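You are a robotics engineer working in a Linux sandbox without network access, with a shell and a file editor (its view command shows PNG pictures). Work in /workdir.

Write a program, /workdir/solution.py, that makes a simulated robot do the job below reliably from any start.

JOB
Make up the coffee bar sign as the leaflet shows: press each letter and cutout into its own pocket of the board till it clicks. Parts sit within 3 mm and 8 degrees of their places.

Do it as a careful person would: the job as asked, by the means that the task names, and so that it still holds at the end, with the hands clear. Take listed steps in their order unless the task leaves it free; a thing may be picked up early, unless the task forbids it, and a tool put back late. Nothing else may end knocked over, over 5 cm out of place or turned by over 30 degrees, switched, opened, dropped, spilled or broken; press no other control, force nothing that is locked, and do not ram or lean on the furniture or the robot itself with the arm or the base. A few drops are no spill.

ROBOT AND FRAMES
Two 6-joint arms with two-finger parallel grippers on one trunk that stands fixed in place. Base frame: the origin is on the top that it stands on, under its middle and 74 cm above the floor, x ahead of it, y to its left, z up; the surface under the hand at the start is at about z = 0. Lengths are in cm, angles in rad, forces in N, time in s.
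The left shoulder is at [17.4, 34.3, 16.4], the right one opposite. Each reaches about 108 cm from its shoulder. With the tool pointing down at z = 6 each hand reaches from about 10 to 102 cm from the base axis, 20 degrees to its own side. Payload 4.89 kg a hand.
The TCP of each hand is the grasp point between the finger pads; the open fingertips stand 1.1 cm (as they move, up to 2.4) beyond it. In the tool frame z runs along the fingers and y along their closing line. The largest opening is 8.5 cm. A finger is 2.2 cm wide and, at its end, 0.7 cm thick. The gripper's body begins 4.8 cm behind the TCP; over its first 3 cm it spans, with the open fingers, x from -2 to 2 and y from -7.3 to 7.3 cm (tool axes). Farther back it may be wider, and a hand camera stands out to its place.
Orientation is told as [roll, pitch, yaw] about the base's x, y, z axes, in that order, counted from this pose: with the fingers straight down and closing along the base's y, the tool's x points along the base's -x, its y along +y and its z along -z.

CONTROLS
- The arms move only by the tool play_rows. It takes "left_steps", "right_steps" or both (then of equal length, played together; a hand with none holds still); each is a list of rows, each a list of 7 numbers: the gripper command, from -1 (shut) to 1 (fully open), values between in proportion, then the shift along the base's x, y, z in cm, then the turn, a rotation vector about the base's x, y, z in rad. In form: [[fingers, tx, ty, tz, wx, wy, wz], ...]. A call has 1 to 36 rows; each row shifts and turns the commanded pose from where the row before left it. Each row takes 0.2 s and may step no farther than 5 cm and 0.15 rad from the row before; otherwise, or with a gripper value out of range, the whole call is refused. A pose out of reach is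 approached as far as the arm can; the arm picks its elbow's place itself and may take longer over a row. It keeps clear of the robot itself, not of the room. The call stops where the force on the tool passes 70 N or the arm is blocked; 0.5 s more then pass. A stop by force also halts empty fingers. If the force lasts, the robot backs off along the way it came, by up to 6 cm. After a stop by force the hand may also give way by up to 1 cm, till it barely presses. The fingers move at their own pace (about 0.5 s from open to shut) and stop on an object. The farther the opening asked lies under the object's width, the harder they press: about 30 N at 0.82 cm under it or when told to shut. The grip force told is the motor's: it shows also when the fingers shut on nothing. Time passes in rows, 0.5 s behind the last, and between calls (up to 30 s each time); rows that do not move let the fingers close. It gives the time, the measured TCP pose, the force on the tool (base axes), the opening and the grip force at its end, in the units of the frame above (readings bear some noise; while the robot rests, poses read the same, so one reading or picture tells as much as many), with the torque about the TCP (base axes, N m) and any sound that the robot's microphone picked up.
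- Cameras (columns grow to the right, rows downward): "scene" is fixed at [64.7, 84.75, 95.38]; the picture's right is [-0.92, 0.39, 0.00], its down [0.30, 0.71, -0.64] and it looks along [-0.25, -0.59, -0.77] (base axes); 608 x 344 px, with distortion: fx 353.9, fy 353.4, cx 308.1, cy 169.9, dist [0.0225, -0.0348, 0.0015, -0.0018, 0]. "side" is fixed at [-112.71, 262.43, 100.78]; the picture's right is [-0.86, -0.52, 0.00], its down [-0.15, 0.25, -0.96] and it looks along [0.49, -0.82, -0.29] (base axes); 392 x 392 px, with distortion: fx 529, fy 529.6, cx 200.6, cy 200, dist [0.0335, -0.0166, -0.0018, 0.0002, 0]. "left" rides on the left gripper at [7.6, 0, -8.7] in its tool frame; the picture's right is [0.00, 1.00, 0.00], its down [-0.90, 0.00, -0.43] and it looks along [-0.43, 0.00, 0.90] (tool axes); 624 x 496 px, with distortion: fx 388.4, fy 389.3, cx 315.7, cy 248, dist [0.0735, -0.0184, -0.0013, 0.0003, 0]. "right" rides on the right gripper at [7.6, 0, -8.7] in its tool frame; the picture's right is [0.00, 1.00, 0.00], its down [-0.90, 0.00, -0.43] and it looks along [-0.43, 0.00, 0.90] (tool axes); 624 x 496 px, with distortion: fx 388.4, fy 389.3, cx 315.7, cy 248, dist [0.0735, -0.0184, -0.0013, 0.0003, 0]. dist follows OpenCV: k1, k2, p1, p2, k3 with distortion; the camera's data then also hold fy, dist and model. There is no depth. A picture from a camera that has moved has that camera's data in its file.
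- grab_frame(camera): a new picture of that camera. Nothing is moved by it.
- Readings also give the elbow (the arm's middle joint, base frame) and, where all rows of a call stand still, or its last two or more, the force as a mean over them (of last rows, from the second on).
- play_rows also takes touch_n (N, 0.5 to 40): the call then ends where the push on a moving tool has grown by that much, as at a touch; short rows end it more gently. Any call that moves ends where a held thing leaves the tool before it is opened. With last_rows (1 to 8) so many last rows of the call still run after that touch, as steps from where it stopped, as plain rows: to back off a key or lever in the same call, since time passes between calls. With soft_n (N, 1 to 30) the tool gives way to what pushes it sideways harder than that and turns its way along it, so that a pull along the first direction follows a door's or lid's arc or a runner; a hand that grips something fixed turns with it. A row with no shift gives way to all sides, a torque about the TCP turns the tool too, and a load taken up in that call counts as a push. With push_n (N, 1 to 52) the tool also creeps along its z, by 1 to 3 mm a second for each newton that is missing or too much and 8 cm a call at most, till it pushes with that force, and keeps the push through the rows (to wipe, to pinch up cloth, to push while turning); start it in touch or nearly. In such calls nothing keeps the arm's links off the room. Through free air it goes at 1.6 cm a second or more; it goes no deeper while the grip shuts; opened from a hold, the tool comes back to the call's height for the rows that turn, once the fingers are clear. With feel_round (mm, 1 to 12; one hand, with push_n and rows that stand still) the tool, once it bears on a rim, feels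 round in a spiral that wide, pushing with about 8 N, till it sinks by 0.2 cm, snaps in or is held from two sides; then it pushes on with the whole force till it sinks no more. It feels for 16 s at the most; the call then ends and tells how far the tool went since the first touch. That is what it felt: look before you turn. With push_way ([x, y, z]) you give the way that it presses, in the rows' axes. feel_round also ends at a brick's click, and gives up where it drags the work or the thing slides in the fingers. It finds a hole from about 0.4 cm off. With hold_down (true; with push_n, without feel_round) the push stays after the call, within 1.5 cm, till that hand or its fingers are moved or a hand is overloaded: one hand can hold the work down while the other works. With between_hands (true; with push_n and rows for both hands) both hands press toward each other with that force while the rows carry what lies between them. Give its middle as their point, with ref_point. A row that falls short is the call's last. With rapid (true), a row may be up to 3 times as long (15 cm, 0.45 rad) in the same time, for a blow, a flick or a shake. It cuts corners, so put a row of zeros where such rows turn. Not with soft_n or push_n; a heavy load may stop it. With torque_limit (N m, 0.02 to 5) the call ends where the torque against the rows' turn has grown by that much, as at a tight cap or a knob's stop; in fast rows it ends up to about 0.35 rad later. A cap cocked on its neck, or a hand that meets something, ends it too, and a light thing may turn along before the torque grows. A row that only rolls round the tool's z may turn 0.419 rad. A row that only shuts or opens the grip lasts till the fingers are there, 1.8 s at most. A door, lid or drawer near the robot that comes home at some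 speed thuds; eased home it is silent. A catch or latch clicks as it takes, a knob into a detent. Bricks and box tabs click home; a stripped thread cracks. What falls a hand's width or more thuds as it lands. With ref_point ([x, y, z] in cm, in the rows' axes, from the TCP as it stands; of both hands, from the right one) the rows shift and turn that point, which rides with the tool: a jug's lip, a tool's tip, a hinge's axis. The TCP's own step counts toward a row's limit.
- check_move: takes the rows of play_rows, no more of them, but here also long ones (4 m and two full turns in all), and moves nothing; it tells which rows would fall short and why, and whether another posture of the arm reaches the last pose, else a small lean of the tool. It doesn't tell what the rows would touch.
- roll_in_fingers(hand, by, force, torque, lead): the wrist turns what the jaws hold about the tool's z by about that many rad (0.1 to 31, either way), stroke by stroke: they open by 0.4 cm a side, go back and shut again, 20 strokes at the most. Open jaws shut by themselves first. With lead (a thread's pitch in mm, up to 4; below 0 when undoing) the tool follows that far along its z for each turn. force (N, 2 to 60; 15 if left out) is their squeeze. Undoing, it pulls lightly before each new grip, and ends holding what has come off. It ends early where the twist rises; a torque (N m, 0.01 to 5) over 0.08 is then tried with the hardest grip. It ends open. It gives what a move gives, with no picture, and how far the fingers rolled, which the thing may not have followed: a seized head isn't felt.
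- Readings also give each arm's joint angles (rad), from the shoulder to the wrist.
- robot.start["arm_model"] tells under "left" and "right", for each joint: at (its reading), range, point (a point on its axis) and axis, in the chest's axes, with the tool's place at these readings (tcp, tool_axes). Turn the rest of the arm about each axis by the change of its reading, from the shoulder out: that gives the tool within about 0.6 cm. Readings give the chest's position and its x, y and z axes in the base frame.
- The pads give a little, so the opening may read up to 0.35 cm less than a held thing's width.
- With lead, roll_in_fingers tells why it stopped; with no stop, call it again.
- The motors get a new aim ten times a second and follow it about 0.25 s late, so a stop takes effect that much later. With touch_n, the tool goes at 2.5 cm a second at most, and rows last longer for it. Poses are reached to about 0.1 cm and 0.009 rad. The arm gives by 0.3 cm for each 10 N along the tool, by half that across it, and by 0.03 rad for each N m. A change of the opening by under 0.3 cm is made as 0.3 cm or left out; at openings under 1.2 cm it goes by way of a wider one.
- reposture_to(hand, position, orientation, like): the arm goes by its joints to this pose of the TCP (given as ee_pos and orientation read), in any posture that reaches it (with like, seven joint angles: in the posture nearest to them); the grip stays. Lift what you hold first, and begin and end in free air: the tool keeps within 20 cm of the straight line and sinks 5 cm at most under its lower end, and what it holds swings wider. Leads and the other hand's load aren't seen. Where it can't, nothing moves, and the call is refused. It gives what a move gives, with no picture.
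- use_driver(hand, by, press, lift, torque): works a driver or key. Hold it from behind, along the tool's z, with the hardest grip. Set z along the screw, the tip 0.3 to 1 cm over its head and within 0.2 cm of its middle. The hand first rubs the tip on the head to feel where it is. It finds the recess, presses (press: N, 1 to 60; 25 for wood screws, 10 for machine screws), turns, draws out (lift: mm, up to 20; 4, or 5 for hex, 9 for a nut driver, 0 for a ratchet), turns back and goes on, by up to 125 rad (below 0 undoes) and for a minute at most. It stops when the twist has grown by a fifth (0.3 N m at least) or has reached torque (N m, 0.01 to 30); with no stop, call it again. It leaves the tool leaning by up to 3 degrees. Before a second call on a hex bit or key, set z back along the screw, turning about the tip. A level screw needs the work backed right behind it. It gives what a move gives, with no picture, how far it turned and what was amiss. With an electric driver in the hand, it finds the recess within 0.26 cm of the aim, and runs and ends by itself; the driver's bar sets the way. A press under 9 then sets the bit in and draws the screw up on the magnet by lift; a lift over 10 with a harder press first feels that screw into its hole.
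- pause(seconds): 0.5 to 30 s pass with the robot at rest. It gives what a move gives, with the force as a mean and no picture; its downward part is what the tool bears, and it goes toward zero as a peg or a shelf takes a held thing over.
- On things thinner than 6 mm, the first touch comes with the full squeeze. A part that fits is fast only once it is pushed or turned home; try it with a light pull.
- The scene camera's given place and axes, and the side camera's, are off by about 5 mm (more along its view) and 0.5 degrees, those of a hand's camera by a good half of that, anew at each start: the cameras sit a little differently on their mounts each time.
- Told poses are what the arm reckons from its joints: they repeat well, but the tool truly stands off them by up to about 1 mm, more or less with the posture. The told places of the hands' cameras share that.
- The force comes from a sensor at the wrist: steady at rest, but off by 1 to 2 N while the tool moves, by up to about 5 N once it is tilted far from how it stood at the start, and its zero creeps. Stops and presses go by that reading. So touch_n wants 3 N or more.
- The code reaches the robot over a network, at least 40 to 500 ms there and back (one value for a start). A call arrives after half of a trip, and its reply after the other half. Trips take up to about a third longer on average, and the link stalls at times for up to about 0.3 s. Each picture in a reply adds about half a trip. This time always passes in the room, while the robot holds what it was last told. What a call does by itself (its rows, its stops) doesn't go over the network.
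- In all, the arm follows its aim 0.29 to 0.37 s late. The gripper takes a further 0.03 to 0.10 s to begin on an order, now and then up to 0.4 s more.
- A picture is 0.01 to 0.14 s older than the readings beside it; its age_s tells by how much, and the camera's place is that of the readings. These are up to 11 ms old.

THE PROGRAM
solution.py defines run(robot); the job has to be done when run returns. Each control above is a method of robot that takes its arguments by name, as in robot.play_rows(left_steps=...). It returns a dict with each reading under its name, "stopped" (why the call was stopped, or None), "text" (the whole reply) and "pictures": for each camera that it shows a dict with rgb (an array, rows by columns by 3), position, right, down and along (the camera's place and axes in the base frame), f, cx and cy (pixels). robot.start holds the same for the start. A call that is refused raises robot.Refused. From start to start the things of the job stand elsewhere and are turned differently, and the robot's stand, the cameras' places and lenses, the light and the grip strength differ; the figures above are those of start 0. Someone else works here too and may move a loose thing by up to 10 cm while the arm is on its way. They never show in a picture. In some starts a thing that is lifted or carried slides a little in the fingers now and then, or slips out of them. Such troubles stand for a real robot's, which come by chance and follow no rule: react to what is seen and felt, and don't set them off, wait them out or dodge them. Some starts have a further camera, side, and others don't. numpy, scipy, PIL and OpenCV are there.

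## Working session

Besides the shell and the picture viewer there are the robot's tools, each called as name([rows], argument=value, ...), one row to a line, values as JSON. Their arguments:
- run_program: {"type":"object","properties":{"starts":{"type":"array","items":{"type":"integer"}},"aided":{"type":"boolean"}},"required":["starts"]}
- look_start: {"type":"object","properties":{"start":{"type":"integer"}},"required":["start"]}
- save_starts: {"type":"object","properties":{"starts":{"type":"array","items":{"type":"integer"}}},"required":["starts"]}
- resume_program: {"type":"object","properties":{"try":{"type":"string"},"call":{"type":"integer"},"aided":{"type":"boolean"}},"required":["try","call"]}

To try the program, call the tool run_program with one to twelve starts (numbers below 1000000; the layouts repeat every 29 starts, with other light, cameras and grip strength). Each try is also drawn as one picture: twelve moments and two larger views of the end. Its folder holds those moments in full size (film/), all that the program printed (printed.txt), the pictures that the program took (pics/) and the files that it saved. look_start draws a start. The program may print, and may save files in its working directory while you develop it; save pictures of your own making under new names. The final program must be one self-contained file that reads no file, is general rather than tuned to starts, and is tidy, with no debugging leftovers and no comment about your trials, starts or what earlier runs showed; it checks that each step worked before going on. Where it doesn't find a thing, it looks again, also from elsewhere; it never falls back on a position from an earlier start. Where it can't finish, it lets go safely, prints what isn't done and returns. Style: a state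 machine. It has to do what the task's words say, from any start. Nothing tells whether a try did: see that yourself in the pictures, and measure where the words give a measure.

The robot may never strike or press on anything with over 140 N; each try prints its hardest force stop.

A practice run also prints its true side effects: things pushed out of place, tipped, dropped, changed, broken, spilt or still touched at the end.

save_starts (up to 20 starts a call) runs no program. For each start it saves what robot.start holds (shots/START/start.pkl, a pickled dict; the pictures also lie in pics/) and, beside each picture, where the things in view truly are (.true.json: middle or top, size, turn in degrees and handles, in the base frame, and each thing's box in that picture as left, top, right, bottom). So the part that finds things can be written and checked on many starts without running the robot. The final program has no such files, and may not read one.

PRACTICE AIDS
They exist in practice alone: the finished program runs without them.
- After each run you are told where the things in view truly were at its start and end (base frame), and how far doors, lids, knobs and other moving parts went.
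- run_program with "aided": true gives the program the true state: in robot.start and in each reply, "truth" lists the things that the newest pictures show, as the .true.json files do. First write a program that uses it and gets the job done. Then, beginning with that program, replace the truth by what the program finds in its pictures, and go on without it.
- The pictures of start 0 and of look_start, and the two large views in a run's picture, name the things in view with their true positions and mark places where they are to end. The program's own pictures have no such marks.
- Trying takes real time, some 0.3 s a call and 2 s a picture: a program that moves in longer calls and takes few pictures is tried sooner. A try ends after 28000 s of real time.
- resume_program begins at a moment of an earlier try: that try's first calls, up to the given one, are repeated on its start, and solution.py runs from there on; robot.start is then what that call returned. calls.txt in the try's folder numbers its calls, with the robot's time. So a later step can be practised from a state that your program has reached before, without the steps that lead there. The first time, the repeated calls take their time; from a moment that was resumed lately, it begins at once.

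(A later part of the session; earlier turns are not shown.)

```bash
cd /workdir && cat src/p3_room.py src/p4_view.py src/p6_hands.py
```

```text
# ---------------------------------------------------------------- what stands where

ROW_SHIFT, ROW_TURN = 4.6, 0.14
BACK_WALL = 76.0
MARGIN = 0.7                    # kept from walls, the leaflet and the robot itself
ARM_MARGIN = 1.2                # kept from the arms on top of that


class Part:
    """A letter or cutout, with how well it fitted (0 to 1) the picture and from how far that was taken.
    Unless `face_known`, its pose may as well be one of those that look the same."""

    def __init__(self, kind, pose, quality=1.0, distance=30.0, face_known=False):
        self.kind, self.pose, self.quality, self.distance = kind, pose, quality, distance
        self.face_known = face_known

    def at(self, pose):
        return Part(self.kind, pose, face_known=self.face_known)

    def succeed(self, earlier):
        """Takes over what was known of the part when it lay elsewhere."""
        if earlier.kind is self.kind and earlier.face_known:
            self.pose, self.face_known = self.kind.nearest(self.pose, earlier.pose), True

    def turns(self):
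        return self.kind.turns if self.face_known else self.kind.symmetries

    def flips(self):
        """How many quarter flips bring it to lie face up."""
        return 1 - round(max((self.pose @ turn)[2, 2] for turn in self.turns()))

    def heights(self):
        z = moved(self.pose, self.kind.corners)[:, 2]
        return z.min(), z.max()

    def on_table(self):
        distance, angle = gap(self.pose, self.kind.settled(self.pose))
        return distance < 0.35 and angle < 0.15

    def sits_at(self, seat):
        distance, angle = self.kind.gap(self.pose, seat)
        return distance < 0.35 and angle < 0.15


def solid_gaps(body, pose, centres, radii):
    """For each set of balls, the least gap to a convex body."""
    gaps = np.linalg.norm(centres - pose[:3, 3], axis=-1) - body.radius - radii
    near = gaps < 3
    local = moved(inverse(pose), centres[near])
    gaps[near] = ((local @ body.planes[:, :3].T + body.planes[:, 3]).max(-1)
                  - np.broadcast_to(radii, near.shape)[near])
    return gaps.min(-1)


class Room:
    """What is known of the surroundings, and which postures and ways are free."""

    def __init__(self, arms, camera_places):
        self.arms = arms
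        self.fixed = [(solid, np.eye(4)) for solid in MAST] + [(CAMERA_BODY, pose_of(p)) for p in camera_places]
        self.board = None
        self.leaflet = None
        self.loose = []
        self.filled = set()
        self.fallen = set()     # kinds of which a part may lie in any way
        self.right_wall = -57.0
        self.barred = []        # (arm, posture) that turned out to be beyond reach

    def other(self, arm):
        return next(a for a in self.arms if a is not arm)

    def missing(self, kind):
        return sum(pocket[0] is kind for i, pocket in enumerate(POCKETS) if i not in self.filled)

    def seated(self):
        return [Part(POCKETS[i][0], seat_pose(self.board, i)) for i in sorted(self.filled)]

    def over_board(self, points, border=0.0):
        if self.board is None:
            return np.zeros(points.shape[:-1], bool)
        local = moved(inverse(self.board), points)
        return (np.abs(local[..., :2]) < np.array(BOARD_SIZE[:2]) / 2 + border).all(-1)

    def over_table(self, points):
        middle = 0 if self.board is None else self.board[1, 3]
        return (np.abs(points[..., 0] - 34) < 40) & (np.abs(points[..., 1] - middle) < 68)

    def low_things(self, but=None):
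        things = [(part.kind, part.pose) for part in self.loose if part is not but]
        if self.board is not None:
            things += [(BOARD, self.board)] + [(part.kind, part.pose) for part in self.seated()]
        return things

    def tall_things(self):
        return self.fixed + ([] if self.leaflet is None else [(LEAFLET, self.leaflet)])

    def travel_height(self):
        """Above this, nothing that lies on the table is met."""
        if self.leaflet is None:
            return 0.0
        return 0.9 + max([BOARD_SIZE[2] - POCKET_DEPTH + THICK] + [part.heights()[1] for part in self.loose])

    def clearance(self, arm, postures, opening, travelling=False, load=None, but=None, other=None):
        """For each posture the room to spare, below zero where it is blocked or out of reach.

        `load` holds the corners of a held part in the tool frame, `other` the other arm's posture."""
        spare = np.full(len(postures), -10.0)
        reached = arm.in_reach(postures)
        for barred_arm, posture in self.barred:
            reached &= (barred_arm is not arm) | (row_count(postures, posture) > 0.7)
        if not reached.any():
            return spare
        fingers, hand = gripper_balls(opening)
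        carried = np.zeros((0, 4)) if load is None else np.c_[load, np.zeros(len(load))]
        balls = np.vstack([hand, fingers, carried])
        poses, links = arm.pose(postures[reached]), arm.link_centres(postures[reached])
        tool = balls[:, :3] @ np.swapaxes(poses[:, :3, :3], 1, 2) + poses[:, None, :3, 3]
        centres = np.concatenate([links[:, arm.MOVING], tool], 1)
        radii = np.r_[arm.LINK_RADII[arm.MOVING], balls[:, 3]]
        second = self.other(arm)
        second = second.balls(second.parked if other is None else other)
        gaps = [(BACK_WALL - centres[..., 0] - radii).min(1), (centres[..., 1] - radii - self.right_wall).min(1),
                ball_gaps(centres, radii, second[:, :3], second[:, 3]) - ARM_MARGIN,
                ball_gaps(tool, balls[:, 3], links[:, arm.ROOT], arm.LINK_RADII[arm.ROOT]) - ARM_MARGIN,
                ball_gaps(tool, balls[:, 3], links[:, arm.FORE], arm.LINK_RADII[arm.FORE]),
                ball_gaps(links[:, arm.WRIST], arm.LINK_RADII[arm.WRIST], links[:, arm.ROOT],
                          arm.LINK_RADII[arm.ROOT])]
        gaps += [solid_gaps(body, pose, centres, radii) for body, pose in self.tall_things()]
        gaps = [np.min(gaps, 0) - MARGIN]
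        if travelling:
            gaps.append((centres[..., 2] - radii).min(1) - self.travel_height())
        else:
            radii = radii + np.where(radii > 1, 0.4, 0.08)
            gaps.append((centres[..., 2] - radii).min(1))
            gaps += [solid_gaps(body, pose, centres, radii) for body, pose in self.low_things(but)]
        spare[reached] = np.min(gaps, 0)
        return spare

    def route(self, arm, start, goal, opening, load=None, other=None):
        """Postures that lead freely from start to goal when passed straight, or None."""
        def spare(postures):
            return self.clearance(arm, postures, opening, True, load, other=other)

        ends = np.minimum(spare(np.array([start, goal])) - 0.05, 0)
        if ends[1] < -0.5:
            return None

        def free(way):
            for i, (a, b) in enumerate(zip(way, way[1:])):
                share = np.linspace(0, 1, 3 + int(3 * row_count(a, b)))
                allowed = np.minimum((i == 0) * ends[0] * (1 - share ** 2), (i == len(way) - 2) * ends[1] * share)
                if (spare(a + share[:, None] * (b - a)) < allowed).any():
                    return False
            return True

        if free([start, goal]):
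            return [start, goal]
        random = np.random.default_rng(0)
        spread = np.array([0.3, 10, 10, 0.25, 0.25, 0.5])
        rise = np.array([0, 0, 1.0, 0, 0, 0])
        ways = [[start + a * rise, goal + b * rise] for a in (3, 10, 20, 32) for b in (3, 10, 20, 32)]
        for size in np.linspace(0.2, 2.0, 500):
            shares = np.sort(random.random(1 + (random.random() < 0.6)) * 1.4 - 0.2).clip(0, 1)
            ways.append([start + s * (goal - start) + size * (random.normal(size=6) * spread + 6 * rise)
                         for s in shares])
        usable = iter(spare(np.array([via for way in ways for via in way])) > 0.3)
        ways = [[start, *way, goal] for way in ways if all([next(usable) for _ in way])]
        ways.sort(key=lambda way: sum(row_count(a, b) + 2 for a, b in zip(way, way[1:])))
        return next((way for way in ways if free(way)), None)


def row_count(a, b):
    """About how many rows the straight way between two postures takes."""
    d = b - a
    sweep = d[..., 0] * np.hypot((a[..., 1] + b[..., 1]) / 2, TOOL_OFFSET)
    shift = np.sqrt(sweep ** 2 + d[..., 1] ** 2 + d[..., 2] ** 2) + WRIST_TO_TCP * np.abs(d[..., 4])
    return np.maximum(shift / ROW_SHIFT, np.linalg.norm(d[..., [0, 3, 4, 5]], axis=-1) / ROW_TURN)


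# ---------------------------------------------------------------- pictures

class View:
    """One picture of a hand camera. `mount` corrects the camera's told place; `hidden` marks the
    pixels in which something stands in front of what is looked for."""

    def __init__(self, picture, told, mount):
        self.rgb = picture["rgb"]
        self.height, self.width = self.rgb.shape[:2]
        self.told, self.camera = told, told @ mount
        self.focal = np.array([picture["f"], picture.get("fy", picture["f"])])
        self.centre = np.array([picture["cx"], picture["cy"]])
        self.dist = np.array(picture.get("dist", np.zeros(5)), float)
        self.hidden = np.zeros((self.height, self.width), np.uint8)
        self.tones = None

    @property
    def eye(self):
        return self.camera[:3, 3]

    def scale(self, point):
        """Pixels for each cm."""
        return self.focal[0] / np.linalg.norm(point - self.eye)

    def balance(self, white):
        """Sets `tones`: per pixel the logs of red over green and blue over green, and of the brightness."""
        red, green, blue = cv2.split(np.log(cv2.GaussianBlur(self.rgb / np.float32(white), (0, 0), 0.8) + 10))
        self.tones = cv2.merge([red - green, blue - green, (red + green + blue) / 3])

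    def hide(self, body, pose):
        corners = moved(pose, body.corners)
        share = np.linspace(0, 1, 30 if body.radius > 5 else 1)[:, None, None, None]
        self.cover(self.hidden, (share * corners[:, None] + (1 - share) * corners).reshape(-1, 3))

    def hide_balls(self, balls):
        for ball in balls[np.linalg.norm(balls[:, :3] - self.eye, axis=1) > balls[:, 3] + 4]:
            self.cover(self.hidden, ball[:3] + 1.08 * ball[3] * BALL_POINTS)

    def cover(self, mask, points, value=1):
        """Marks the hull of these points in a mask."""
        local = (points - self.eye) @ self.camera[:3, :3]
        points = points[local[:, 2] > 0.6 * np.hypot(local[:, 0], local[:, 1])]
        if len(points) > 2:
            cv2.fillConvexPoly(mask, cv2.convexHull(np.int32(self.project(points))), value)

    def project(self, points):
        local = (points - self.eye) @ self.camera[:3, :3]
        flat = local[..., :2] / np.maximum(local[..., 2:], 1e-3)
        flat /= np.maximum(np.linalg.norm(flat, axis=-1, keepdims=True) / 1.7, 1)
        x, y = flat[..., 0], flat[..., 1]
        k1, k2, p1, p2, k3 = self.dist
        r = x * x + y * y
        bounded = np.minimum(r, 1.3)
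        radial = 1 + bounded * (k1 + bounded * (k2 + bounded * k3))
        return np.stack([x * radial + 2 * p1 * x * y + p2 * (r + 2 * x * x),
                         y * radial + p1 * (r + 2 * y * y) + 2 * p2 * x * y], -1) * self.focal + self.centre

    def on_level(self, pixels, z):
        """Where the rays through these pixels meet a level plane."""
        matrix = np.vstack([np.c_[np.diag(self.focal), self.centre], (0, 0, 1)])
        flat = cv2.undistortPoints(np.reshape(pixels, (-1, 1, 2)).astype(float), matrix, self.dist)[:, 0]
        rays = np.c_[flat, np.ones(len(flat))] @ self.camera[:3, :3].T
        return self.eye + rays * ((z - self.eye[2]) / np.minimum(rays[:, 2], -1e-3))[:, None]

    def sample(self, image, pixels):
        pixels = pixels.astype(np.float32)
        return cv2.remap(image, pixels[..., 0], pixels[..., 1], cv2.INTER_LINEAR, borderMode=cv2.BORDER_REPLICATE)

    def flattened(self, image, middle, cells, cell):
        """A level patch of the room round a point, with x along its columns, and which of it is in sight."""
        x, y = np.meshgrid(*[(np.arange(n) - (n - 1) / 2) * cell for n in cells])
        pixels = self.project(middle + np.stack([x, y, 0 * x], -1))
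        return self.sample(image, pixels), self.shows(pixels)

    def shows(self, pixels, border=2):
        u, v = np.moveaxis(np.rint(pixels).astype(int), -1, 0)
        inside = (u >= border) & (u < self.width - border) & (v >= border) & (v < self.height - border)
        return inside & (self.hidden[v.clip(0, self.height - 1), u.clip(0, self.width - 1)] == 0)


BALL_POINTS = unit(np.array([d for d in itertools.product((-2, -1, 0, 1, 2), repeat=3) if max(np.abs(d)) == 2]))


# ---------------------------------------------------------------- driving the robot

GIVE = 0.022                    # cm that an arm yields for each newton, at the least
SQUEEZE = 1.3                   # how far under a part's width the fingers are told to shut


class Trouble(Exception):
    """A step did not go as planned."""


class Slipped(Exception):
    """The held part has left the fingers."""


class Hands:
    """Moves the arms, keeps their latest readings and takes pictures."""

    MAX_ROWS = 36

    def __init__(self, robot, room):
        self.robot, self.room = robot, room
        self.reading = robot.start
        self.asked = {arm: FULL_OPENING for arm in room.arms}
        self.mounts = {arm: np.eye(4) for arm in room.arms}
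        self.whites = {arm: np.ones(3) for arm in room.arms}
        self.holding = False
        self.gripped = 0.0      # the opening as the fingers last shut on something
        self.clicked = False
        self.pops = []          # where the hand was when some seated part was heard to come loose

    def postures(self):
        return {arm: self.posture(arm) for arm in self.room.arms}

    def pose(self, arm):
        pose = pose_of(self.reading[arm.name + "_ee_pos"])
        pose[:3, :3] = Rotation.from_euler("xyz", self.reading[arm.name + "_orientation"]).as_matrix()
        return pose @ pose_of(rotvec=(0, np.pi, 0))

    def posture(self, arm):
        return arm.posture(self.pose(arm))

    def opening(self, arm):
        return float(np.clip(self.reading[arm.name + "_opening"], 0, FULL_OPENING))

    def rows(self, arm, steps):
        grip = float(np.clip(2 * self.asked[arm] / FULL_OPENING - 1, -1, 1))
        return [[grip, *map(float, step)] for step in steps]

    def play(self, arm, steps, **options):
        """Plays the steps; returns why they were stopped, or None."""
        rows = self.rows(arm, steps)
        for first in range(0, len(rows), self.MAX_ROWS):
            self.reading = self.robot.play_rows(**{arm.name + "_steps": rows[first:first + self.MAX_ROWS]}, **options)
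            self.listen(arm)
            stopped = self.reading["stopped"]
            if self.holding and (self.opening(arm) < self.asked[arm] + 0.3 or "left the tool" in str(stopped)):
                self.holding = False
                raise Slipped
            if stopped:
                return stopped
        return None

    def listen(self, arm):
        for sound in re.findall("snap|pop", str(self.reading.get("heard"))):
            if sound == "pop" and not (self.holding and self.clicked):
                self.pops.append(self.pose(arm)[:3, 3])
            self.clicked = sound == "snap"

    def steps_through(self, arm, *legs):
        """Steps along straight legs, each given as (pose at its end, cm per row)."""
        steps, pose = [], self.pose(arm)
        for goal, pace in legs:
            step, pose = step_between(pose, goal), goal
            count = int(max(np.linalg.norm(step[:3]) / pace, np.linalg.norm(step[3:]) / ROW_TURN)) + 1
            steps += [step / count] * count
        return steps

    def straight(self, arm, goal, pace=2.0, **options):
        return self.play(arm, self.steps_through(arm, (goal, pace)), **options)

    def rise(self, arm, by):
        if by > 0.05:
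            self.straight(arm, shifted(self.pose(arm), by * UP))

    def clear(self, arm, load=None):
        """Rises till the hand and its load are above all that lies on the table."""
        balls = np.vstack(gripper_balls(self.opening(arm)))
        lowest = (moved(self.pose(arm), balls[:, :3])[:, 2] - balls[:, 3]).min()
        if load is not None:
            lowest = min(lowest, moved(self.pose(arm), load)[:, 2].min())
        if lowest < self.room.travel_height():
            self.rise(arm, self.room.travel_height() + 0.4 - lowest)

    def press(self, arm, force):
        self.play(arm, [np.zeros(6)] * 6, push_n=force, push_way=[0, 0, -1])

    def unload(self, arm):
        """Backs off by as much as the arm has given under its push."""
        for _ in range(3):
            force = self.reading[arm.name + "_force"][2]
            if force > 6:
                self.rise(arm, GIVE * force)

    def open(self, arm, opening):
        self.asked[arm], self.holding = opening, False
        self.play(arm, [np.zeros(6)])

    def grip(self, arm, width):
        self.asked[arm], self.holding, self.clicked = max(width - SQUEEZE, 0), True, False
        self.play(arm, [np.zeros(6)])
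        self.gripped = self.opening(arm)

    def way_to(self, arm, goal, load=None):
        opening = max(self.opening(arm), self.asked[arm])
        return self.room.route(arm, self.posture(arm), goal, opening, load, self.posture(self.room.other(arm)))

    def can_reach(self, arm, tool, rise):
        """Asks the robot whether the hand gets to a pose from so far above it; if not, the pose is barred."""
        way = self.way_to(arm, arm.posture(raised(tool, rise)))
        if way is not None:
            postures = np.vstack([np.linspace(a, b, 7)[1:] for a, b in zip(way, way[1:])])
            poses = [self.pose(arm), *arm.pose(postures), tool]
            answer = self.robot.check_move(**{arm.name + "_steps": self.rows(arm, map(step_between, poses, poses[1:]))})
            short = re.search(r"fall short: row ([\d, ]+)", answer["text"])
            if not short or max(map(int, re.findall(r"\d+", short[1]))) < len(poses) - 2:
                return True
        self.room.barred.append((arm, arm.posture(tool)))
        return False

    def travel(self, arm, goal, load=None):
        """Goes to a posture round whatever is in the way."""
        self.clear(arm, load)
        way = self.way_to(arm, goal, load)
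        if way is None:
            self.room.barred.append((arm, goal))
            raise Trouble(f"the {arm.name} arm has no free way")
        poses = [self.pose(arm)]
        for a, b in zip(way, way[1:]):
            fine = arm.pose(np.linspace(a, b, 60))
            rows = [max(np.divide(gap(p, q), (ROW_SHIFT, ROW_TURN))) for p, q in zip(fine, fine[1:])]
            used = np.r_[0, np.cumsum(rows)]
            pace = np.r_[0.5, np.ones(max(0, int(np.ceil(used[-1] - 1)))), 0.5]
            shares = np.interp(np.cumsum(pace) / pace.sum() * used[-1], used, np.linspace(0, 1, 60))
            poses += list(arm.pose(a + shares[:, None] * (b - a)))
            poses.append(poses[-1])
        self.play(arm, [step_between(p, q) for p, q in zip(poses, poses[1:-1])])
        self.confirm(arm, poses[-1])

    def confirm(self, arm, goal):
        distance, angle = gap(self.pose(arm), goal)
        if distance > 0.7 or angle > 0.06:
            self.room.barred.append((arm, arm.posture(goal)))
            raise Trouble(f"the {arm.name} arm fell short of its goal")

    def park(self, arm):
        if row_count(self.posture(arm), arm.parked) > 0.3:
            self.travel(arm, arm.parked)

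    def go_look(self, arm, posture):
        """A picture from this posture, with the fingers wide and the other arm out of the way."""
        self.park(self.room.other(arm))
        self.clear(arm)
        self.asked[arm] = FULL_OPENING
        self.travel(arm, posture)
        return self.look(arm)

    def look(self, arm, subject=None):
        """A picture of the hand's camera. `subject` is the pose of a part right before the fingers, which
        nothing but the hand itself can hide."""
        picture = self.robot.grab_frame(camera=arm.name)["pictures"][arm.name]
        view = View(picture, self.pose(arm) @ CAMERA_IN_TOOL, self.mounts[arm])
        own, other = (a.balls(self.posture(a), self.opening(a)) for a in (arm, self.room.other(arm)))
        links, hand = np.split(own, [len(arm.LINK_RADII)])
        view.hide_balls(np.vstack([links, other]))
        for body, pose in self.room.tall_things():
            view.hide(body, pose)
        if subject is not None:
            view.cover(view.hidden, subject[:3, 3] + 4.2 * BALL_POINTS, 0)
        view.hide_balls(hand)
        pixels = np.stack(np.meshgrid(range(4, view.width, 8), range(4, view.height, 8)), -1).reshape(-1, 2)
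        points = view.on_level(pixels, 0)
        bare = pixels[view.shows(pixels) & self.room.over_table(points) & ~self.room.over_board(points, 3)]
        if len(bare) > 600:
            colours = cv2.blur(view.rgb.astype(np.float32), (5, 5))[bare[:, 1], bare[:, 0]] + 1e-3
            self.whites[arm] = np.median(colours / colours[:, 1:2], 0)
        view.balance(self.whites[arm])
        return view
```

```bash
cd /workdir && cat src/p5_see.py
```

```text
# ---------------------------------------------------------------- finding things in pictures

# Colours as the first two tones, with the table top as white.
COLOURS = {"table": (0, 0), "face": (-0.05, -0.03), "wood": (0.17, -0.27), "cream": (0.03, -0.085),
           "yellow": (0.2, -0.55), "red": (0.64, -0.08), "brown": (0.31, -0.19), "blue": (-0.1, 0.03)}
# How far a guessed pose may be off, along and about x, y and z.
LYING = (3, 3, 0.06, 0.01, 0.01, 0.3)
ANYHOW = (1, 1, 1, 0.3, 0.3, 0.3)
IN_FINGERS = (0.3, 0.3, 0.06, 0.01, 0.01, 0.06)
GRIPPED = (0.06, 0.06, 0.08, 0.02, 0.03, 0.03)
ROUGH_BOARD = (3, 3, 0.4, 0.012, 0.012, 0.3)
KNOWN_BOARD = (0.5, 0.5, 0.06, 0.003, 0.003, 0.02)
NEAR = (14, 9, 5, 3, 2)                     # pixels within which edges are sought, round by round, from close by


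def fit_edges(views, edges_at, pose, spread, reaches, axes=np.eye(3)):
    """Moves a pose until the model's edges lie on the pictures'. `edges_at(view, pose)` gives points,
    directions and the tones that change across each. Returns the pose, the share of edges found and
    their number."""
    expected, frame = pose, np.kron(np.eye(2), axes)
    stiffness = frame @ np.diag(1 / np.square(spread)) @ frame.T
    for reach in reaches:
        rows = np.vstack([edge_misses(view, pose, *edges_at(view, pose), reach) for view in views])
        if len(rows) < 12:
            return pose, 0.0, 0
        miss, strength, slopes = rows[:, 0], rows[:, 1], rows[:, 2:]
        step, pull = np.zeros(6), stiffness @ step_between(pose, expected)
        for width in (1.0, 0.6, 0.4, 0.3):
            weight = strength / (1 + ((miss - slopes @ step) / (0.3 + width * reach / 2)) ** 2) ** 2
            weighted = slopes.T * weight / (1 + reach / 4) ** 2
            step = np.linalg.solve(weighted @ slopes + stiffness, weighted @ miss + pull)
        pose = stepped(pose, step)
    found = strength * np.exp(-0.5 * ((miss - slopes @ step) / 1.3) ** 2)
    return pose, found.mean(), found.sum()


def edge_misses(view, pose, points, along, change, reach):
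    """For each edge point in sight: how far off the picture's edge is, how sure, and how a step moves it."""
    points, along = moved(pose, points), along @ pose[:3, :3].T
    pixels = view.project(points)
    shown = view.shows(pixels, 4)
    if not shown.any():
        return np.zeros((0, 8))
    points, along, change, pixels = points[shown], along[shown], change[shown], pixels[shown]
    tangent = unit(view.project(points + 0.02 * along) - pixels)
    normal = tangent[:, ::-1] * (1, -1)
    slopes = ((view.project(points + 1e-4 * np.eye(3)[:, None]) - pixels) * normal).sum(-1).T / 1e-4
    return np.column_stack([*nearest_edges(view, pixels, tangent, normal, change, reach),
                            slopes, np.cross(points - pose[:3, 3], slopes)])


def nearest_edges(view, pixels, tangent, normal, change, reach):
    """Along each normal, the offset of the best edge and how sure it is (0 to 1)."""
    across = np.arange(-reach - 4, reach + 5.0)
    line = pixels[:, None] + across[:, None] * normal[:, None]
    profile = np.mean([view.sample(view.tones, line + shift * tangent[:, None]) for shift in (-2, 0, 2)], 0)
    steps = (profile[:, 2:] - profile[:, :-2])
    steps = (steps[:, :-2] + 2 * steps[:, 1:-1] + steps[:, 2:]) / 4
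    size = np.linalg.norm(steps * change[:, None], axis=-1)
    across, inner = across[3:-3], size[:, 1:-1]
    peak = (inner >= size[:, :-2]) & (inner >= size[:, 2:]) & view.shows(line[:, 3:-3])
    best = (peak * np.minimum(inner, 1.5 + 0.2 * inner) * np.exp(-0.5 * (across / reach) ** 2)).argmax(1)
    rows = np.arange(len(best))
    before, top, after = size[rows, best], size[rows, best + 1], size[rows, best + 2]
    offset = across[best] + np.clip(0.5 * (after - before) / np.maximum(2 * top - before - after, 1e-6), -0.5, 0.5)
    return offset, peak[rows, best] * top ** 4 / (top ** 4 + 0.6 ** 4)


def fit_part(views, kind, pose, spread, reaches, axes=np.eye(3)):
    hue = 1 / min(0.35 * np.linalg.norm(COLOURS[kind.colour]), 0.07)
    points, along, first, second = np.moveaxis(kind.edges, 1, 0)

    def edges_at(view, pose):
        eye = moved(inverse(pose), view.eye)
        sight = unit(eye - points)
        facing = np.c_[(sight * first).sum(1), (sight * second).sum(1)]
        ray = (points + 0.04 * (first + second))[:, None] + np.linspace(0.15, 4.5, 24)[:, None] * sight[:, None]
        shown = (facing.max(1) > 0.1) & ~kind.contains(ray).any(1)
        crease = facing.min(1) > 0
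        top = first[:, 2] * eye[2] > 0
        wide = facing.max(1) * THICK * view.focal[0] / np.linalg.norm(eye) > 4
        use = shown & (top | (~crease & wide))
        change = np.where(top[:, None], (hue, hue, 1 / 0.12), (hue, hue, 1 / 0.3))
        return points[use], along[use], change[use]

    return fit_edges(views, edges_at, pose, spread, reaches, axes)


def fit_board(view, room, pose, spread, reaches=(10, 6, 3, 2)):
    """Fits the board's outline, the rims of its open pockets and the top edges of the seated parts."""
    hues = (1 / 0.07, 1 / 0.07)
    rings = [(BOARD.rings[0], BOARD.half, 0.6, 1.5, 1 / 0.15)]
    covered = np.zeros_like(view.hidden)
    for i, (kind, x, y) in enumerate(POCKETS):
        if i in room.filled:
            rings += [(ring + (x, y), BOARD.half - POCKET_DEPTH + THICK, 0.4, 0.1, 1 / 0.12) for ring in kind.rings]
            view.cover(covered, moved(seat_pose(pose, i), kind.corners * 1.05))
        else:
            rings.append((POCKET_RIMS[i], BOARD.half, 0.3, 0.1, 0))
    edges = []
    for ring, z, spacing, trim, light in rings:
        spots, sides = along_ring(ring, spacing, trim)
        points, along = lifted(spots, z), np.cross(UP, lifted(outward(ring), 0))[sides]
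        free = (z > BOARD.half) | (view.sample(covered, view.project(moved(pose, points))[None])[0] == 0)
        edges.append(np.stack([points, along, np.tile((*hues, light), (len(points), 1))])[:, free])
    edges = np.concatenate(edges, 1)
    return fit_edges([view], lambda *_: edges, pose, spread, reaches)


def fit_mount(sightings, board):
    """The correction of a hand camera's told place, and the board's pose, that fit all sightings best.
    A sighting is the camera's told pose with the board's pose as seen from the camera."""
    def unpack(values):
        return pose_of(values[:3], values[3:6]), board @ flat_pose(*values[6:8], 0, values[8])

    def misfit(values):
        mount, pose = unpack(values)
        return np.concatenate([values[:6] / np.repeat((0.3, 0.006), 3)] + [
            step_between(pose, told @ mount @ seen) / (0.05, 0.05, 0.06, 0.003, 0.003, 0.003)
            for told, seen in sightings])

    return unpack(least_squares(misfit, np.zeros(9), loss="soft_l1", f_scale=2).x)


def contrast(image, shown, width):
    """What differs from its surroundings, and zero where nothing is in sight."""
    shown = shown.astype(np.float32)
    around = cv2.GaussianBlur(image * shown, (0, 0), width) / (cv2.GaussianBlur(shown, (0, 0), width) + 1e-3)
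    return np.clip(image - around, -0.5, 0.5) * shown


def find_board(view, room):
    """The board's pose, if enough of it is in this picture."""
    cell, size = 0.5, 90
    middle = np.array([32, 0, BOARD_SIZE[2]])
    red = cv2.GaussianBlur(view.tones[..., 0] + view.tones[..., 2], (0, 0), 1.5)
    patch = contrast(*view.flattened(red, middle, (180, 240), cell), 2 / cell)
    guesses = []
    for yaw in np.arange(0, 2 * np.pi, 0.06):
        drawn = np.full((size, size), 200, np.uint8)
        for ring, shade in [(BOARD.rings[0], 0)] + [(rim, 255) for rim in POCKET_RIMS]:
            corners = moved(flat_pose(0, 0, 0, yaw), lifted(ring, 0))[:, :2] / cell + (size - 1) / 2
            cv2.fillPoly(drawn, [np.int32(corners * 16)], shade, cv2.LINE_AA, 4)
        model = contrast(drawn / np.float32(255), np.ones_like(drawn), 2 / cell)
        _, score, _, place = cv2.minMaxLoc(cv2.matchTemplate(patch, model, cv2.TM_CCORR))
        x, y = middle[:2] + (np.array(place) + (size - np.array(patch.shape[::-1])) / 2) * cell
        guesses.append((score, flat_pose(x, y, BOARD.half, yaw)))
    guesses.sort(key=lambda guess: -guess[0])
    pose, quality, count = max((fit_board(view, room, pose, ROUGH_BOARD) for _, pose in guesses[:4]),
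                               key=lambda fit: fit[1] * fit[2])
    return flat_pose(*pose[:2, 3], BOARD.half, yaw_of(pose)) if quality > 0.6 and count > 100 else None


def find_leaflet(views):
    """The leaflet's pose by the pattern of its pictures, and how well they match (0 to 1)."""
    cell, wide, high = 0.5, 92, 54
    drawn = np.full((high, wide), 170, np.uint8)
    sheet = [(-21, 0), (21, 0), (21, 30), (-21, 30)]
    for shade, corners in [(1.0, sheet)] + LEAFLET_PICTURES:
        cv2.fillPoly(drawn, [np.int32((np.array(corners) / cell + ((wide - 1) / 2, 3)) * 16)], 255 * shade, cv2.LINE_AA, 4)
    model = contrast(np.log(drawn.astype(np.float32)), np.ones_like(drawn), 2.5 / cell)
    right, up = np.meshgrid(np.arange(-130, 130.5) * cell, (np.arange(high) - 3) * cell)
    sheet = np.stack([np.where(up > 0, up * np.sin(LEAFLET_LEAN), up), -right, up.clip(0) * np.cos(LEAFLET_LEAN)], -1)
    lights = [cv2.GaussianBlur(view.tones[..., 2], (0, 0), 2) for view in views]

    def match(x, yaw):
        plane = flat_pose(x, 0, 0, yaw)
        product, energy = 0, 0
        for view, light in zip(views, lights):
            pixels = view.project(moved(plane, sheet))
            shown = view.shows(pixels)
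            patch = contrast(view.sample(light, pixels), shown, 2.5 / cell)
            product += cv2.matchTemplate(patch, model, cv2.TM_CCORR)[0]
            energy += cv2.matchTemplate(patch * patch + np.float32(0.01) * shown, np.ones_like(model), cv2.TM_CCORR)[0] / 2
            energy += cv2.matchTemplate(shown.astype(np.float32), model * model, cv2.TM_CCORR)[0] / 2
        score = product / (energy + 0.25 * (model * model).sum())
        along = right[0, score.argmax()] + (wide - 1) / 2 * cell
        return score.max(), x, yaw, plane @ flat_pose(0, -along, 0)

    best = max((match(x, yaw) for x in np.arange(42, 70, 1.5) for yaw in np.arange(-0.4, 0.41, 0.08)),
               key=lambda m: m[0])
    for size in (1, 0.5, 0.5, 0.25):
        best = max((match(best[1] + size * a, best[2] + size * b) for a in (-1, 0, 1) for b in (-0.05, 0, 0.05)),
                   key=lambda m: m[0])
    return best[3], best[0]


def colour_labels(view, room):
    """For each pixel the number of its colour in COLOURS."""
    size = (view.width // 8, view.height // 8)
    pixels = np.stack(np.meshgrid(*[np.arange(n) * 8 + 3.5 for n in size]), -1)
    points = view.on_level(pixels, BOARD.half).reshape(pixels.shape[:2] + (3,))
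    on_board = room.over_board(points, 1.0)
    scale = view.focal[0] / view.eye[2]
    hues = cv2.GaussianBlur(view.tones[..., :2], (0, 0), 0.8 + 0.04 * scale)
    # the table's own colour drifts a little with glare and shade
    small = cv2.resize(hues, size, interpolation=cv2.INTER_AREA)
    bare = (view.shows(pixels) & ~on_board & (np.linalg.norm(small, axis=-1) < 0.045)).astype(np.float32)
    drift = cv2.GaussianBlur(small * bare[..., None], (0, 0), 0.4 * scale)
    drift /= cv2.GaussianBlur(bare, (0, 0), 0.4 * scale)[..., None] + 0.05
    hues -= cv2.resize(drift, hues.shape[1::-1])
    off_board = cv2.resize(np.float32(~on_board), hues.shape[1::-1], interpolation=cv2.INTER_NEAREST)
    distances = []
    for name, colour in COLOURS.items():
        colour = np.float32(colour)
        palest = 0.75 - 0.3 * off_board * (np.linalg.norm(colour) > 0.2)
        amount = np.clip(hues @ colour / max(colour @ colour, 1e-6), palest, 1.2)
        distances.append(np.linalg.norm(hues - amount[..., None] * colour, axis=-1)
                         + off_board * (name in ("face", "wood")))
    return np.argmin(distances, 0)


def has_colour(labels, colour):
    return labels == list(COLOURS).index(colour)


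def draw_part(image, kind, pose, project):
    """Marks the part's silhouette; `project` turns points of the room into places in the image."""
    ends = [[np.int32(16 * project(moved(pose, lifted(ring, z)))) for ring in kind.rings]
            for z in (kind.half, -kind.half)]
    for end in ends:
        cv2.fillPoly(image, end, 1, shift=4)
    for top, bottom in zip(*ends):
        for i in range(len(top)):
            cv2.fillConvexPoly(image, np.array([top[i - 1], top[i], bottom[i], bottom[i - 1]]), 1, shift=4)
    return image


class Patch:
    """A picture's votes for and against a part (1 to -1), laid on a level plane round a point.
    `shifts` are the moves of a part that are to be scored."""

    def __init__(self, view, votes, middle, cell, shifts):
        self.view, self.middle, self.cell, self.size = view, middle, cell, round(9.6 / cell)
        cells = np.rint(self._project(middle + shifts) - (self.size - 1) / 2).astype(int)
        extra = np.abs(cells).max() + 1
        self.columns, self.rows = (cells + extra).T
        self.votes = np.prod(view.flattened(votes, middle, (self.size + 2 * extra,) * 2, cell), 0, np.float32)
        self.inner = self.votes[extra:-extra, extra:-extra]

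    def _project(self, points):
        rays = points - self.view.eye
        spots = self.view.eye + rays * (self.middle[2] - self.view.eye[2]) / rays[:, 2:]
        return (spots - self.middle)[:, :2] / self.cell + (self.size - 1) / 2

    def _drawn(self, kind, pose):
        return draw_part(np.zeros((self.size, self.size), np.float32), kind, pose, self._project)

    def scores(self, kind, pose):
        return cv2.matchTemplate(self.votes, self._drawn(kind, pose), cv2.TM_CCORR)[self.rows, self.columns]

    def areas(self, kind, pose):
        """Of the part's silhouette: how much has votes for it, how much has any votes, and all of it."""
        drawn = self._drawn(kind, pose)
        return (drawn * self.inner.clip(0)).sum(), (drawn * np.abs(self.inner)).sum(), drawn.sum()


def match_part(views, votes, guesses, spread, slack, tries, lift=0.0, cell=0.1):
    """The Part that fits best. Each guess (kind, pose) may be `slack` cm off sideways and `lift` in height."""
    middle = np.mean([pose[:3, 3] for _, pose in guesses], 0)
    sideways = np.arange(-slack, slack + 0.01, cell)
    shifts = np.stack(np.meshgrid(sideways, sideways, np.arange(-lift, lift + 0.01, 0.3)), -1).reshape(-1, 3)
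    patches = [Patch(view, vote, middle, cell, shifts) for view, vote in zip(views, votes)]
    ranked = []
    for kind, pose in guesses:
        scores = sum(patch.scores(kind, pose) for patch in patches)
        ranked.append((scores.max(), kind, shifted(pose, shifts[scores.argmax()])))
    ranked.sort(key=lambda entry: -entry[0])
    reaches = [int(np.ceil(views[0].scale(middle) * cm)) + 1 for cm in (0.1 + 1.2 * cell, 0.05 + cell, 0.08, 0.04)]
    tried, fitted = [], []
    for _, kind, pose in ranked:
        if not any(kind is k and np.all(np.less(kind.gap(pose, p), (0.5, 0.2))) for k, p in tried):
            tried.append((kind, pose))
            pose, edges, _ = fit_part(views, kind, pose, spread, reaches)
            fitted.append((*np.sum([patch.areas(kind, pose) for patch in patches], 0), edges, kind, pose))
        if len(tried) == tries:
            break
    most = max(fit[0] for fit in fitted)
    quality, kind, pose = max(((edges * inside / (seen + most - inside + 1) * np.sqrt(seen / (area + 1)), kind, pose)
                               for inside, seen, area, edges, kind, pose in fitted), key=lambda fit: fit[0])
    return Part(kind, pose, quality, np.linalg.norm(middle - views[0].eye))


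def yawed(kind, rest, count):
    """The poses that look different among so many turns of a resting pose about the upright."""
    alike = any(rest[2, :3] @ turn[:3, :3] @ rest[2, :3] > 0.999 for turn in kind.symmetries[1:])
    return [flat_pose(0, 0, 0, 2 * np.pi * i / count) @ rest for i in range(count // 2 if alike else count)]


def find_parts(view, room):
    """The parts that lie on the table in a picture."""
    kinds = [kind for kind in KINDS.values() if room.missing(kind) > 0]
    labels, hidden = colour_labels(view, room), view.hidden
    brush = np.ones((2 * int(0.2 * view.focal[0] / view.eye[2]) + 1,) * 2, np.uint8)
    found = []
    for colour in sorted({kind.colour for kind in kinds}):
        coloured, view.hidden = has_colour(labels, colour), hidden.copy()
        for part in room.seated():
            view.hide(part.kind, part.pose)
        for _ in range(2):      # parts that touch make one blob: the second round takes what the first left
            rest = cv2.morphologyEx(np.uint8(coloured & (view.hidden == 0)), cv2.MORPH_OPEN, brush)
            _, _, boxes, centres = cv2.connectedComponentsWithStats(cv2.morphologyEx(rest, cv2.MORPH_CLOSE, brush))
            for box, centre in zip(boxes[1:], centres[1:]):
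                point, right, below = view.on_level(centre + np.array([(0, 0), (1, 0), (0, 1)]), THICK / 2)
                pixel = np.linalg.norm(np.cross(right - point, below - point))
                if (not 2 < box[4] * pixel < 100 or np.linalg.norm(point - view.eye) > 75
                        or not room.over_table(point) or room.over_board(view.on_level(centre, BOARD_SIZE[2] + 0.6))):
                    continue
                slack = max(1.2, np.sqrt(pixel) * max(box[2:4]) / 2 - 2.5)
                part = identify(view, room, coloured, [k for k in kinds if k.colour == colour], centre, slack)
                if part.quality > 0.35 and not room.over_board(part.pose[:3, 3]):
                    found.append(part)
                    view.hide(part.kind, part.pose)
                else:
                    view.hidden[box[1]:box[1] + box[3], box[0]:box[0] + box[2]] = 1
    view.hidden = hidden
    return found


def identify(view, room, coloured, kinds, pixel, slack):
    """The part at a blob of colour: one that lies as parts mostly do, or else in any other way."""
    def best(rests, tries):
        guesses = [(kind, shifted(pose, view.on_level(pixel, rest[2, 3])[0] * (1, 1, 0)))
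                   for kind, rest in rests for pose in yawed(kind, rest, 30)]
        return match_part([view], [np.float32(2 * coloured - 1)], guesses, LYING, slack, tries)

    part = best([(kind, rest) for kind in kinds for rest in kind.usual_rests], 5)
    if part.quality < 0.85 and any(kind in room.fallen for kind in kinds):
        other = best([(kind, rest) for kind in kinds if kind in room.fallen for rest in kind.rests], 10)
        part = other if other.quality > part.quality + 0.05 else part
    part.pose = part.kind.settled(part.pose)
    return part


def note_parts(view, room):
    """Brings the room's list of loose parts up to date with a picture; returns the parts taken from it."""
    found = find_parts(view, room)
    for old in [part for part in room.loose if part.on_table()]:
        distance = np.linalg.norm(old.pose[:3, 3] - view.eye)
        new = min(found, key=lambda part: gap(part.pose, old.pose)[0], default=None)
        if new is None or gap(new.pose, old.pose)[0] > 2:
            in_sight = view.shows(view.project(moved(old.pose, old.kind.corners * 1.3))).all()
            if in_sight and distance < old.distance + 10 and not room.over_board(
                    view.on_level(view.project(old.pose[:3, 3]), BOARD_SIZE[2] + THICK), 1):
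                room.loose.remove(old)
        elif new.quality > min(old.quality * old.distance / distance, 0.65):
            new.succeed(old)
            room.loose.remove(old)
        else:
            found.remove(new)
    room.loose += found
    return found


def stray_votes(view, room, colour):
    """Per pixel: 1 where the colour shows and no known part accounts for it, 0 where a known part
    looks the same or may stand in front, and -1 elsewhere."""
    alike, others = np.zeros_like(view.hidden), np.zeros_like(view.hidden)
    for part in room.seated() + room.loose:
        if view.shows(view.project(moved(part.pose, part.kind.corners))).any():
            draw_part(alike if part.kind.colour == colour else others, part.kind, part.pose, view.project)
    alike = cv2.dilate(alike, np.ones((5, 5), np.uint8))
    return np.float32(np.where(has_colour(colour_labels(view, room), colour), 1, others - 1.0) * (1 - alike))


def stray_place(views, votes, room, around, reach):
    """Where, within reach of a place, the pictures agree on most of a stray colour; or None."""
    if not views:
        return None
    cell, size = 0.2, int(10 * reach)
    x, y = np.meshgrid(*[(np.arange(size) - (size - 1) / 2) * cell] * 2)
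    places = []
    for z in (1.0, 2.0, 3.0, 4.0):
        middle = np.r_[around[:2], z]
        patches = [np.prod(view.flattened(vote, middle, (size, size), cell), 0, np.float32)
                   for view, vote in zip(views, votes)]
        agreed = cv2.morphologyEx(np.mean(patches, 0).clip(0), cv2.MORPH_OPEN, np.ones((2, 2), np.uint8))
        points = middle + np.stack([x, y, 0 * x], -1)
        amount = cv2.GaussianBlur(agreed * room.over_table(points), (0, 0), 1.2 / cell)
        places.append((amount.max(), points.reshape(-1, 3)[amount.argmax()]))
    amount, place = max(places, key=lambda entry: entry[0])
    return np.r_[place[:2], 2.6] if amount > 0.08 else None


def find_stray(views, votes, kind, place):
    """The part near a place, however it lies or leans, from pictures of several sides."""
    leans = [np.zeros(3)] + [angle * direction(360 * i / count) for angle, count in ((0.3, 6), (0.6, 10))
                             for i in range(count)]
    ups = []
    for rest in (pose_of(rotvec=lean) @ rest for lean in leans for rest in kind.rests):
        if all(up[2, :3] @ turn[:3, :3] @ rest[2, :3] < 0.975 for up in ups for turn in kind.symmetries):
            ups.append(rest)
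    guesses = [(kind, shifted(pose, place - pose[:3, 3])) for up in ups for pose in yawed(kind, up, 24)]
    return match_part(views, votes, guesses, ANYHOW, 1.8, 25, lift=2.1, cell=0.2)


def fit_held(view, kind, tool, held, pushed):
    """The pose of the part in the fingers, or None. Since it was at `held` it may have swung and sunk
    or, if it was pushed on, have risen."""
    fits = []
    for sunk, swing in itertools.product(np.arange(-4 * pushed, 7) * 0.2, (0, -0.12, 0.12)):
        guess = shifted(tool @ stepped(held, np.array([0, 0, 0, 0, swing, 0])), -sunk * UP)
        pose, share, count = fit_part([view], kind, guess, GRIPPED, NEAR[2:], tool[:3, :3])
        fits.append((count * 0.85 ** (bool(sunk) + 2 * bool(swing)), share, pose))
    _, share, pose = max(fits, key=lambda fit: fit[0])
    return pose if share > 0.35 else None


def is_seated(view, board, pocket, within=0.17):
    kind, seat = POCKETS[pocket][0], seat_pose(board, pocket)
    if view.shows(view.project(moved(seat, kind.corners))).mean() < 0.7:
        return False
    pose, share, _ = fit_part([view], kind, seat, (0.5, 0.5, 0.05, 0.02, 0.02, 0.2), (6, 4, 2))
    distance, angle = gap(pose, seat)
    return share > 0.55 and distance < within and angle < 0.1
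```

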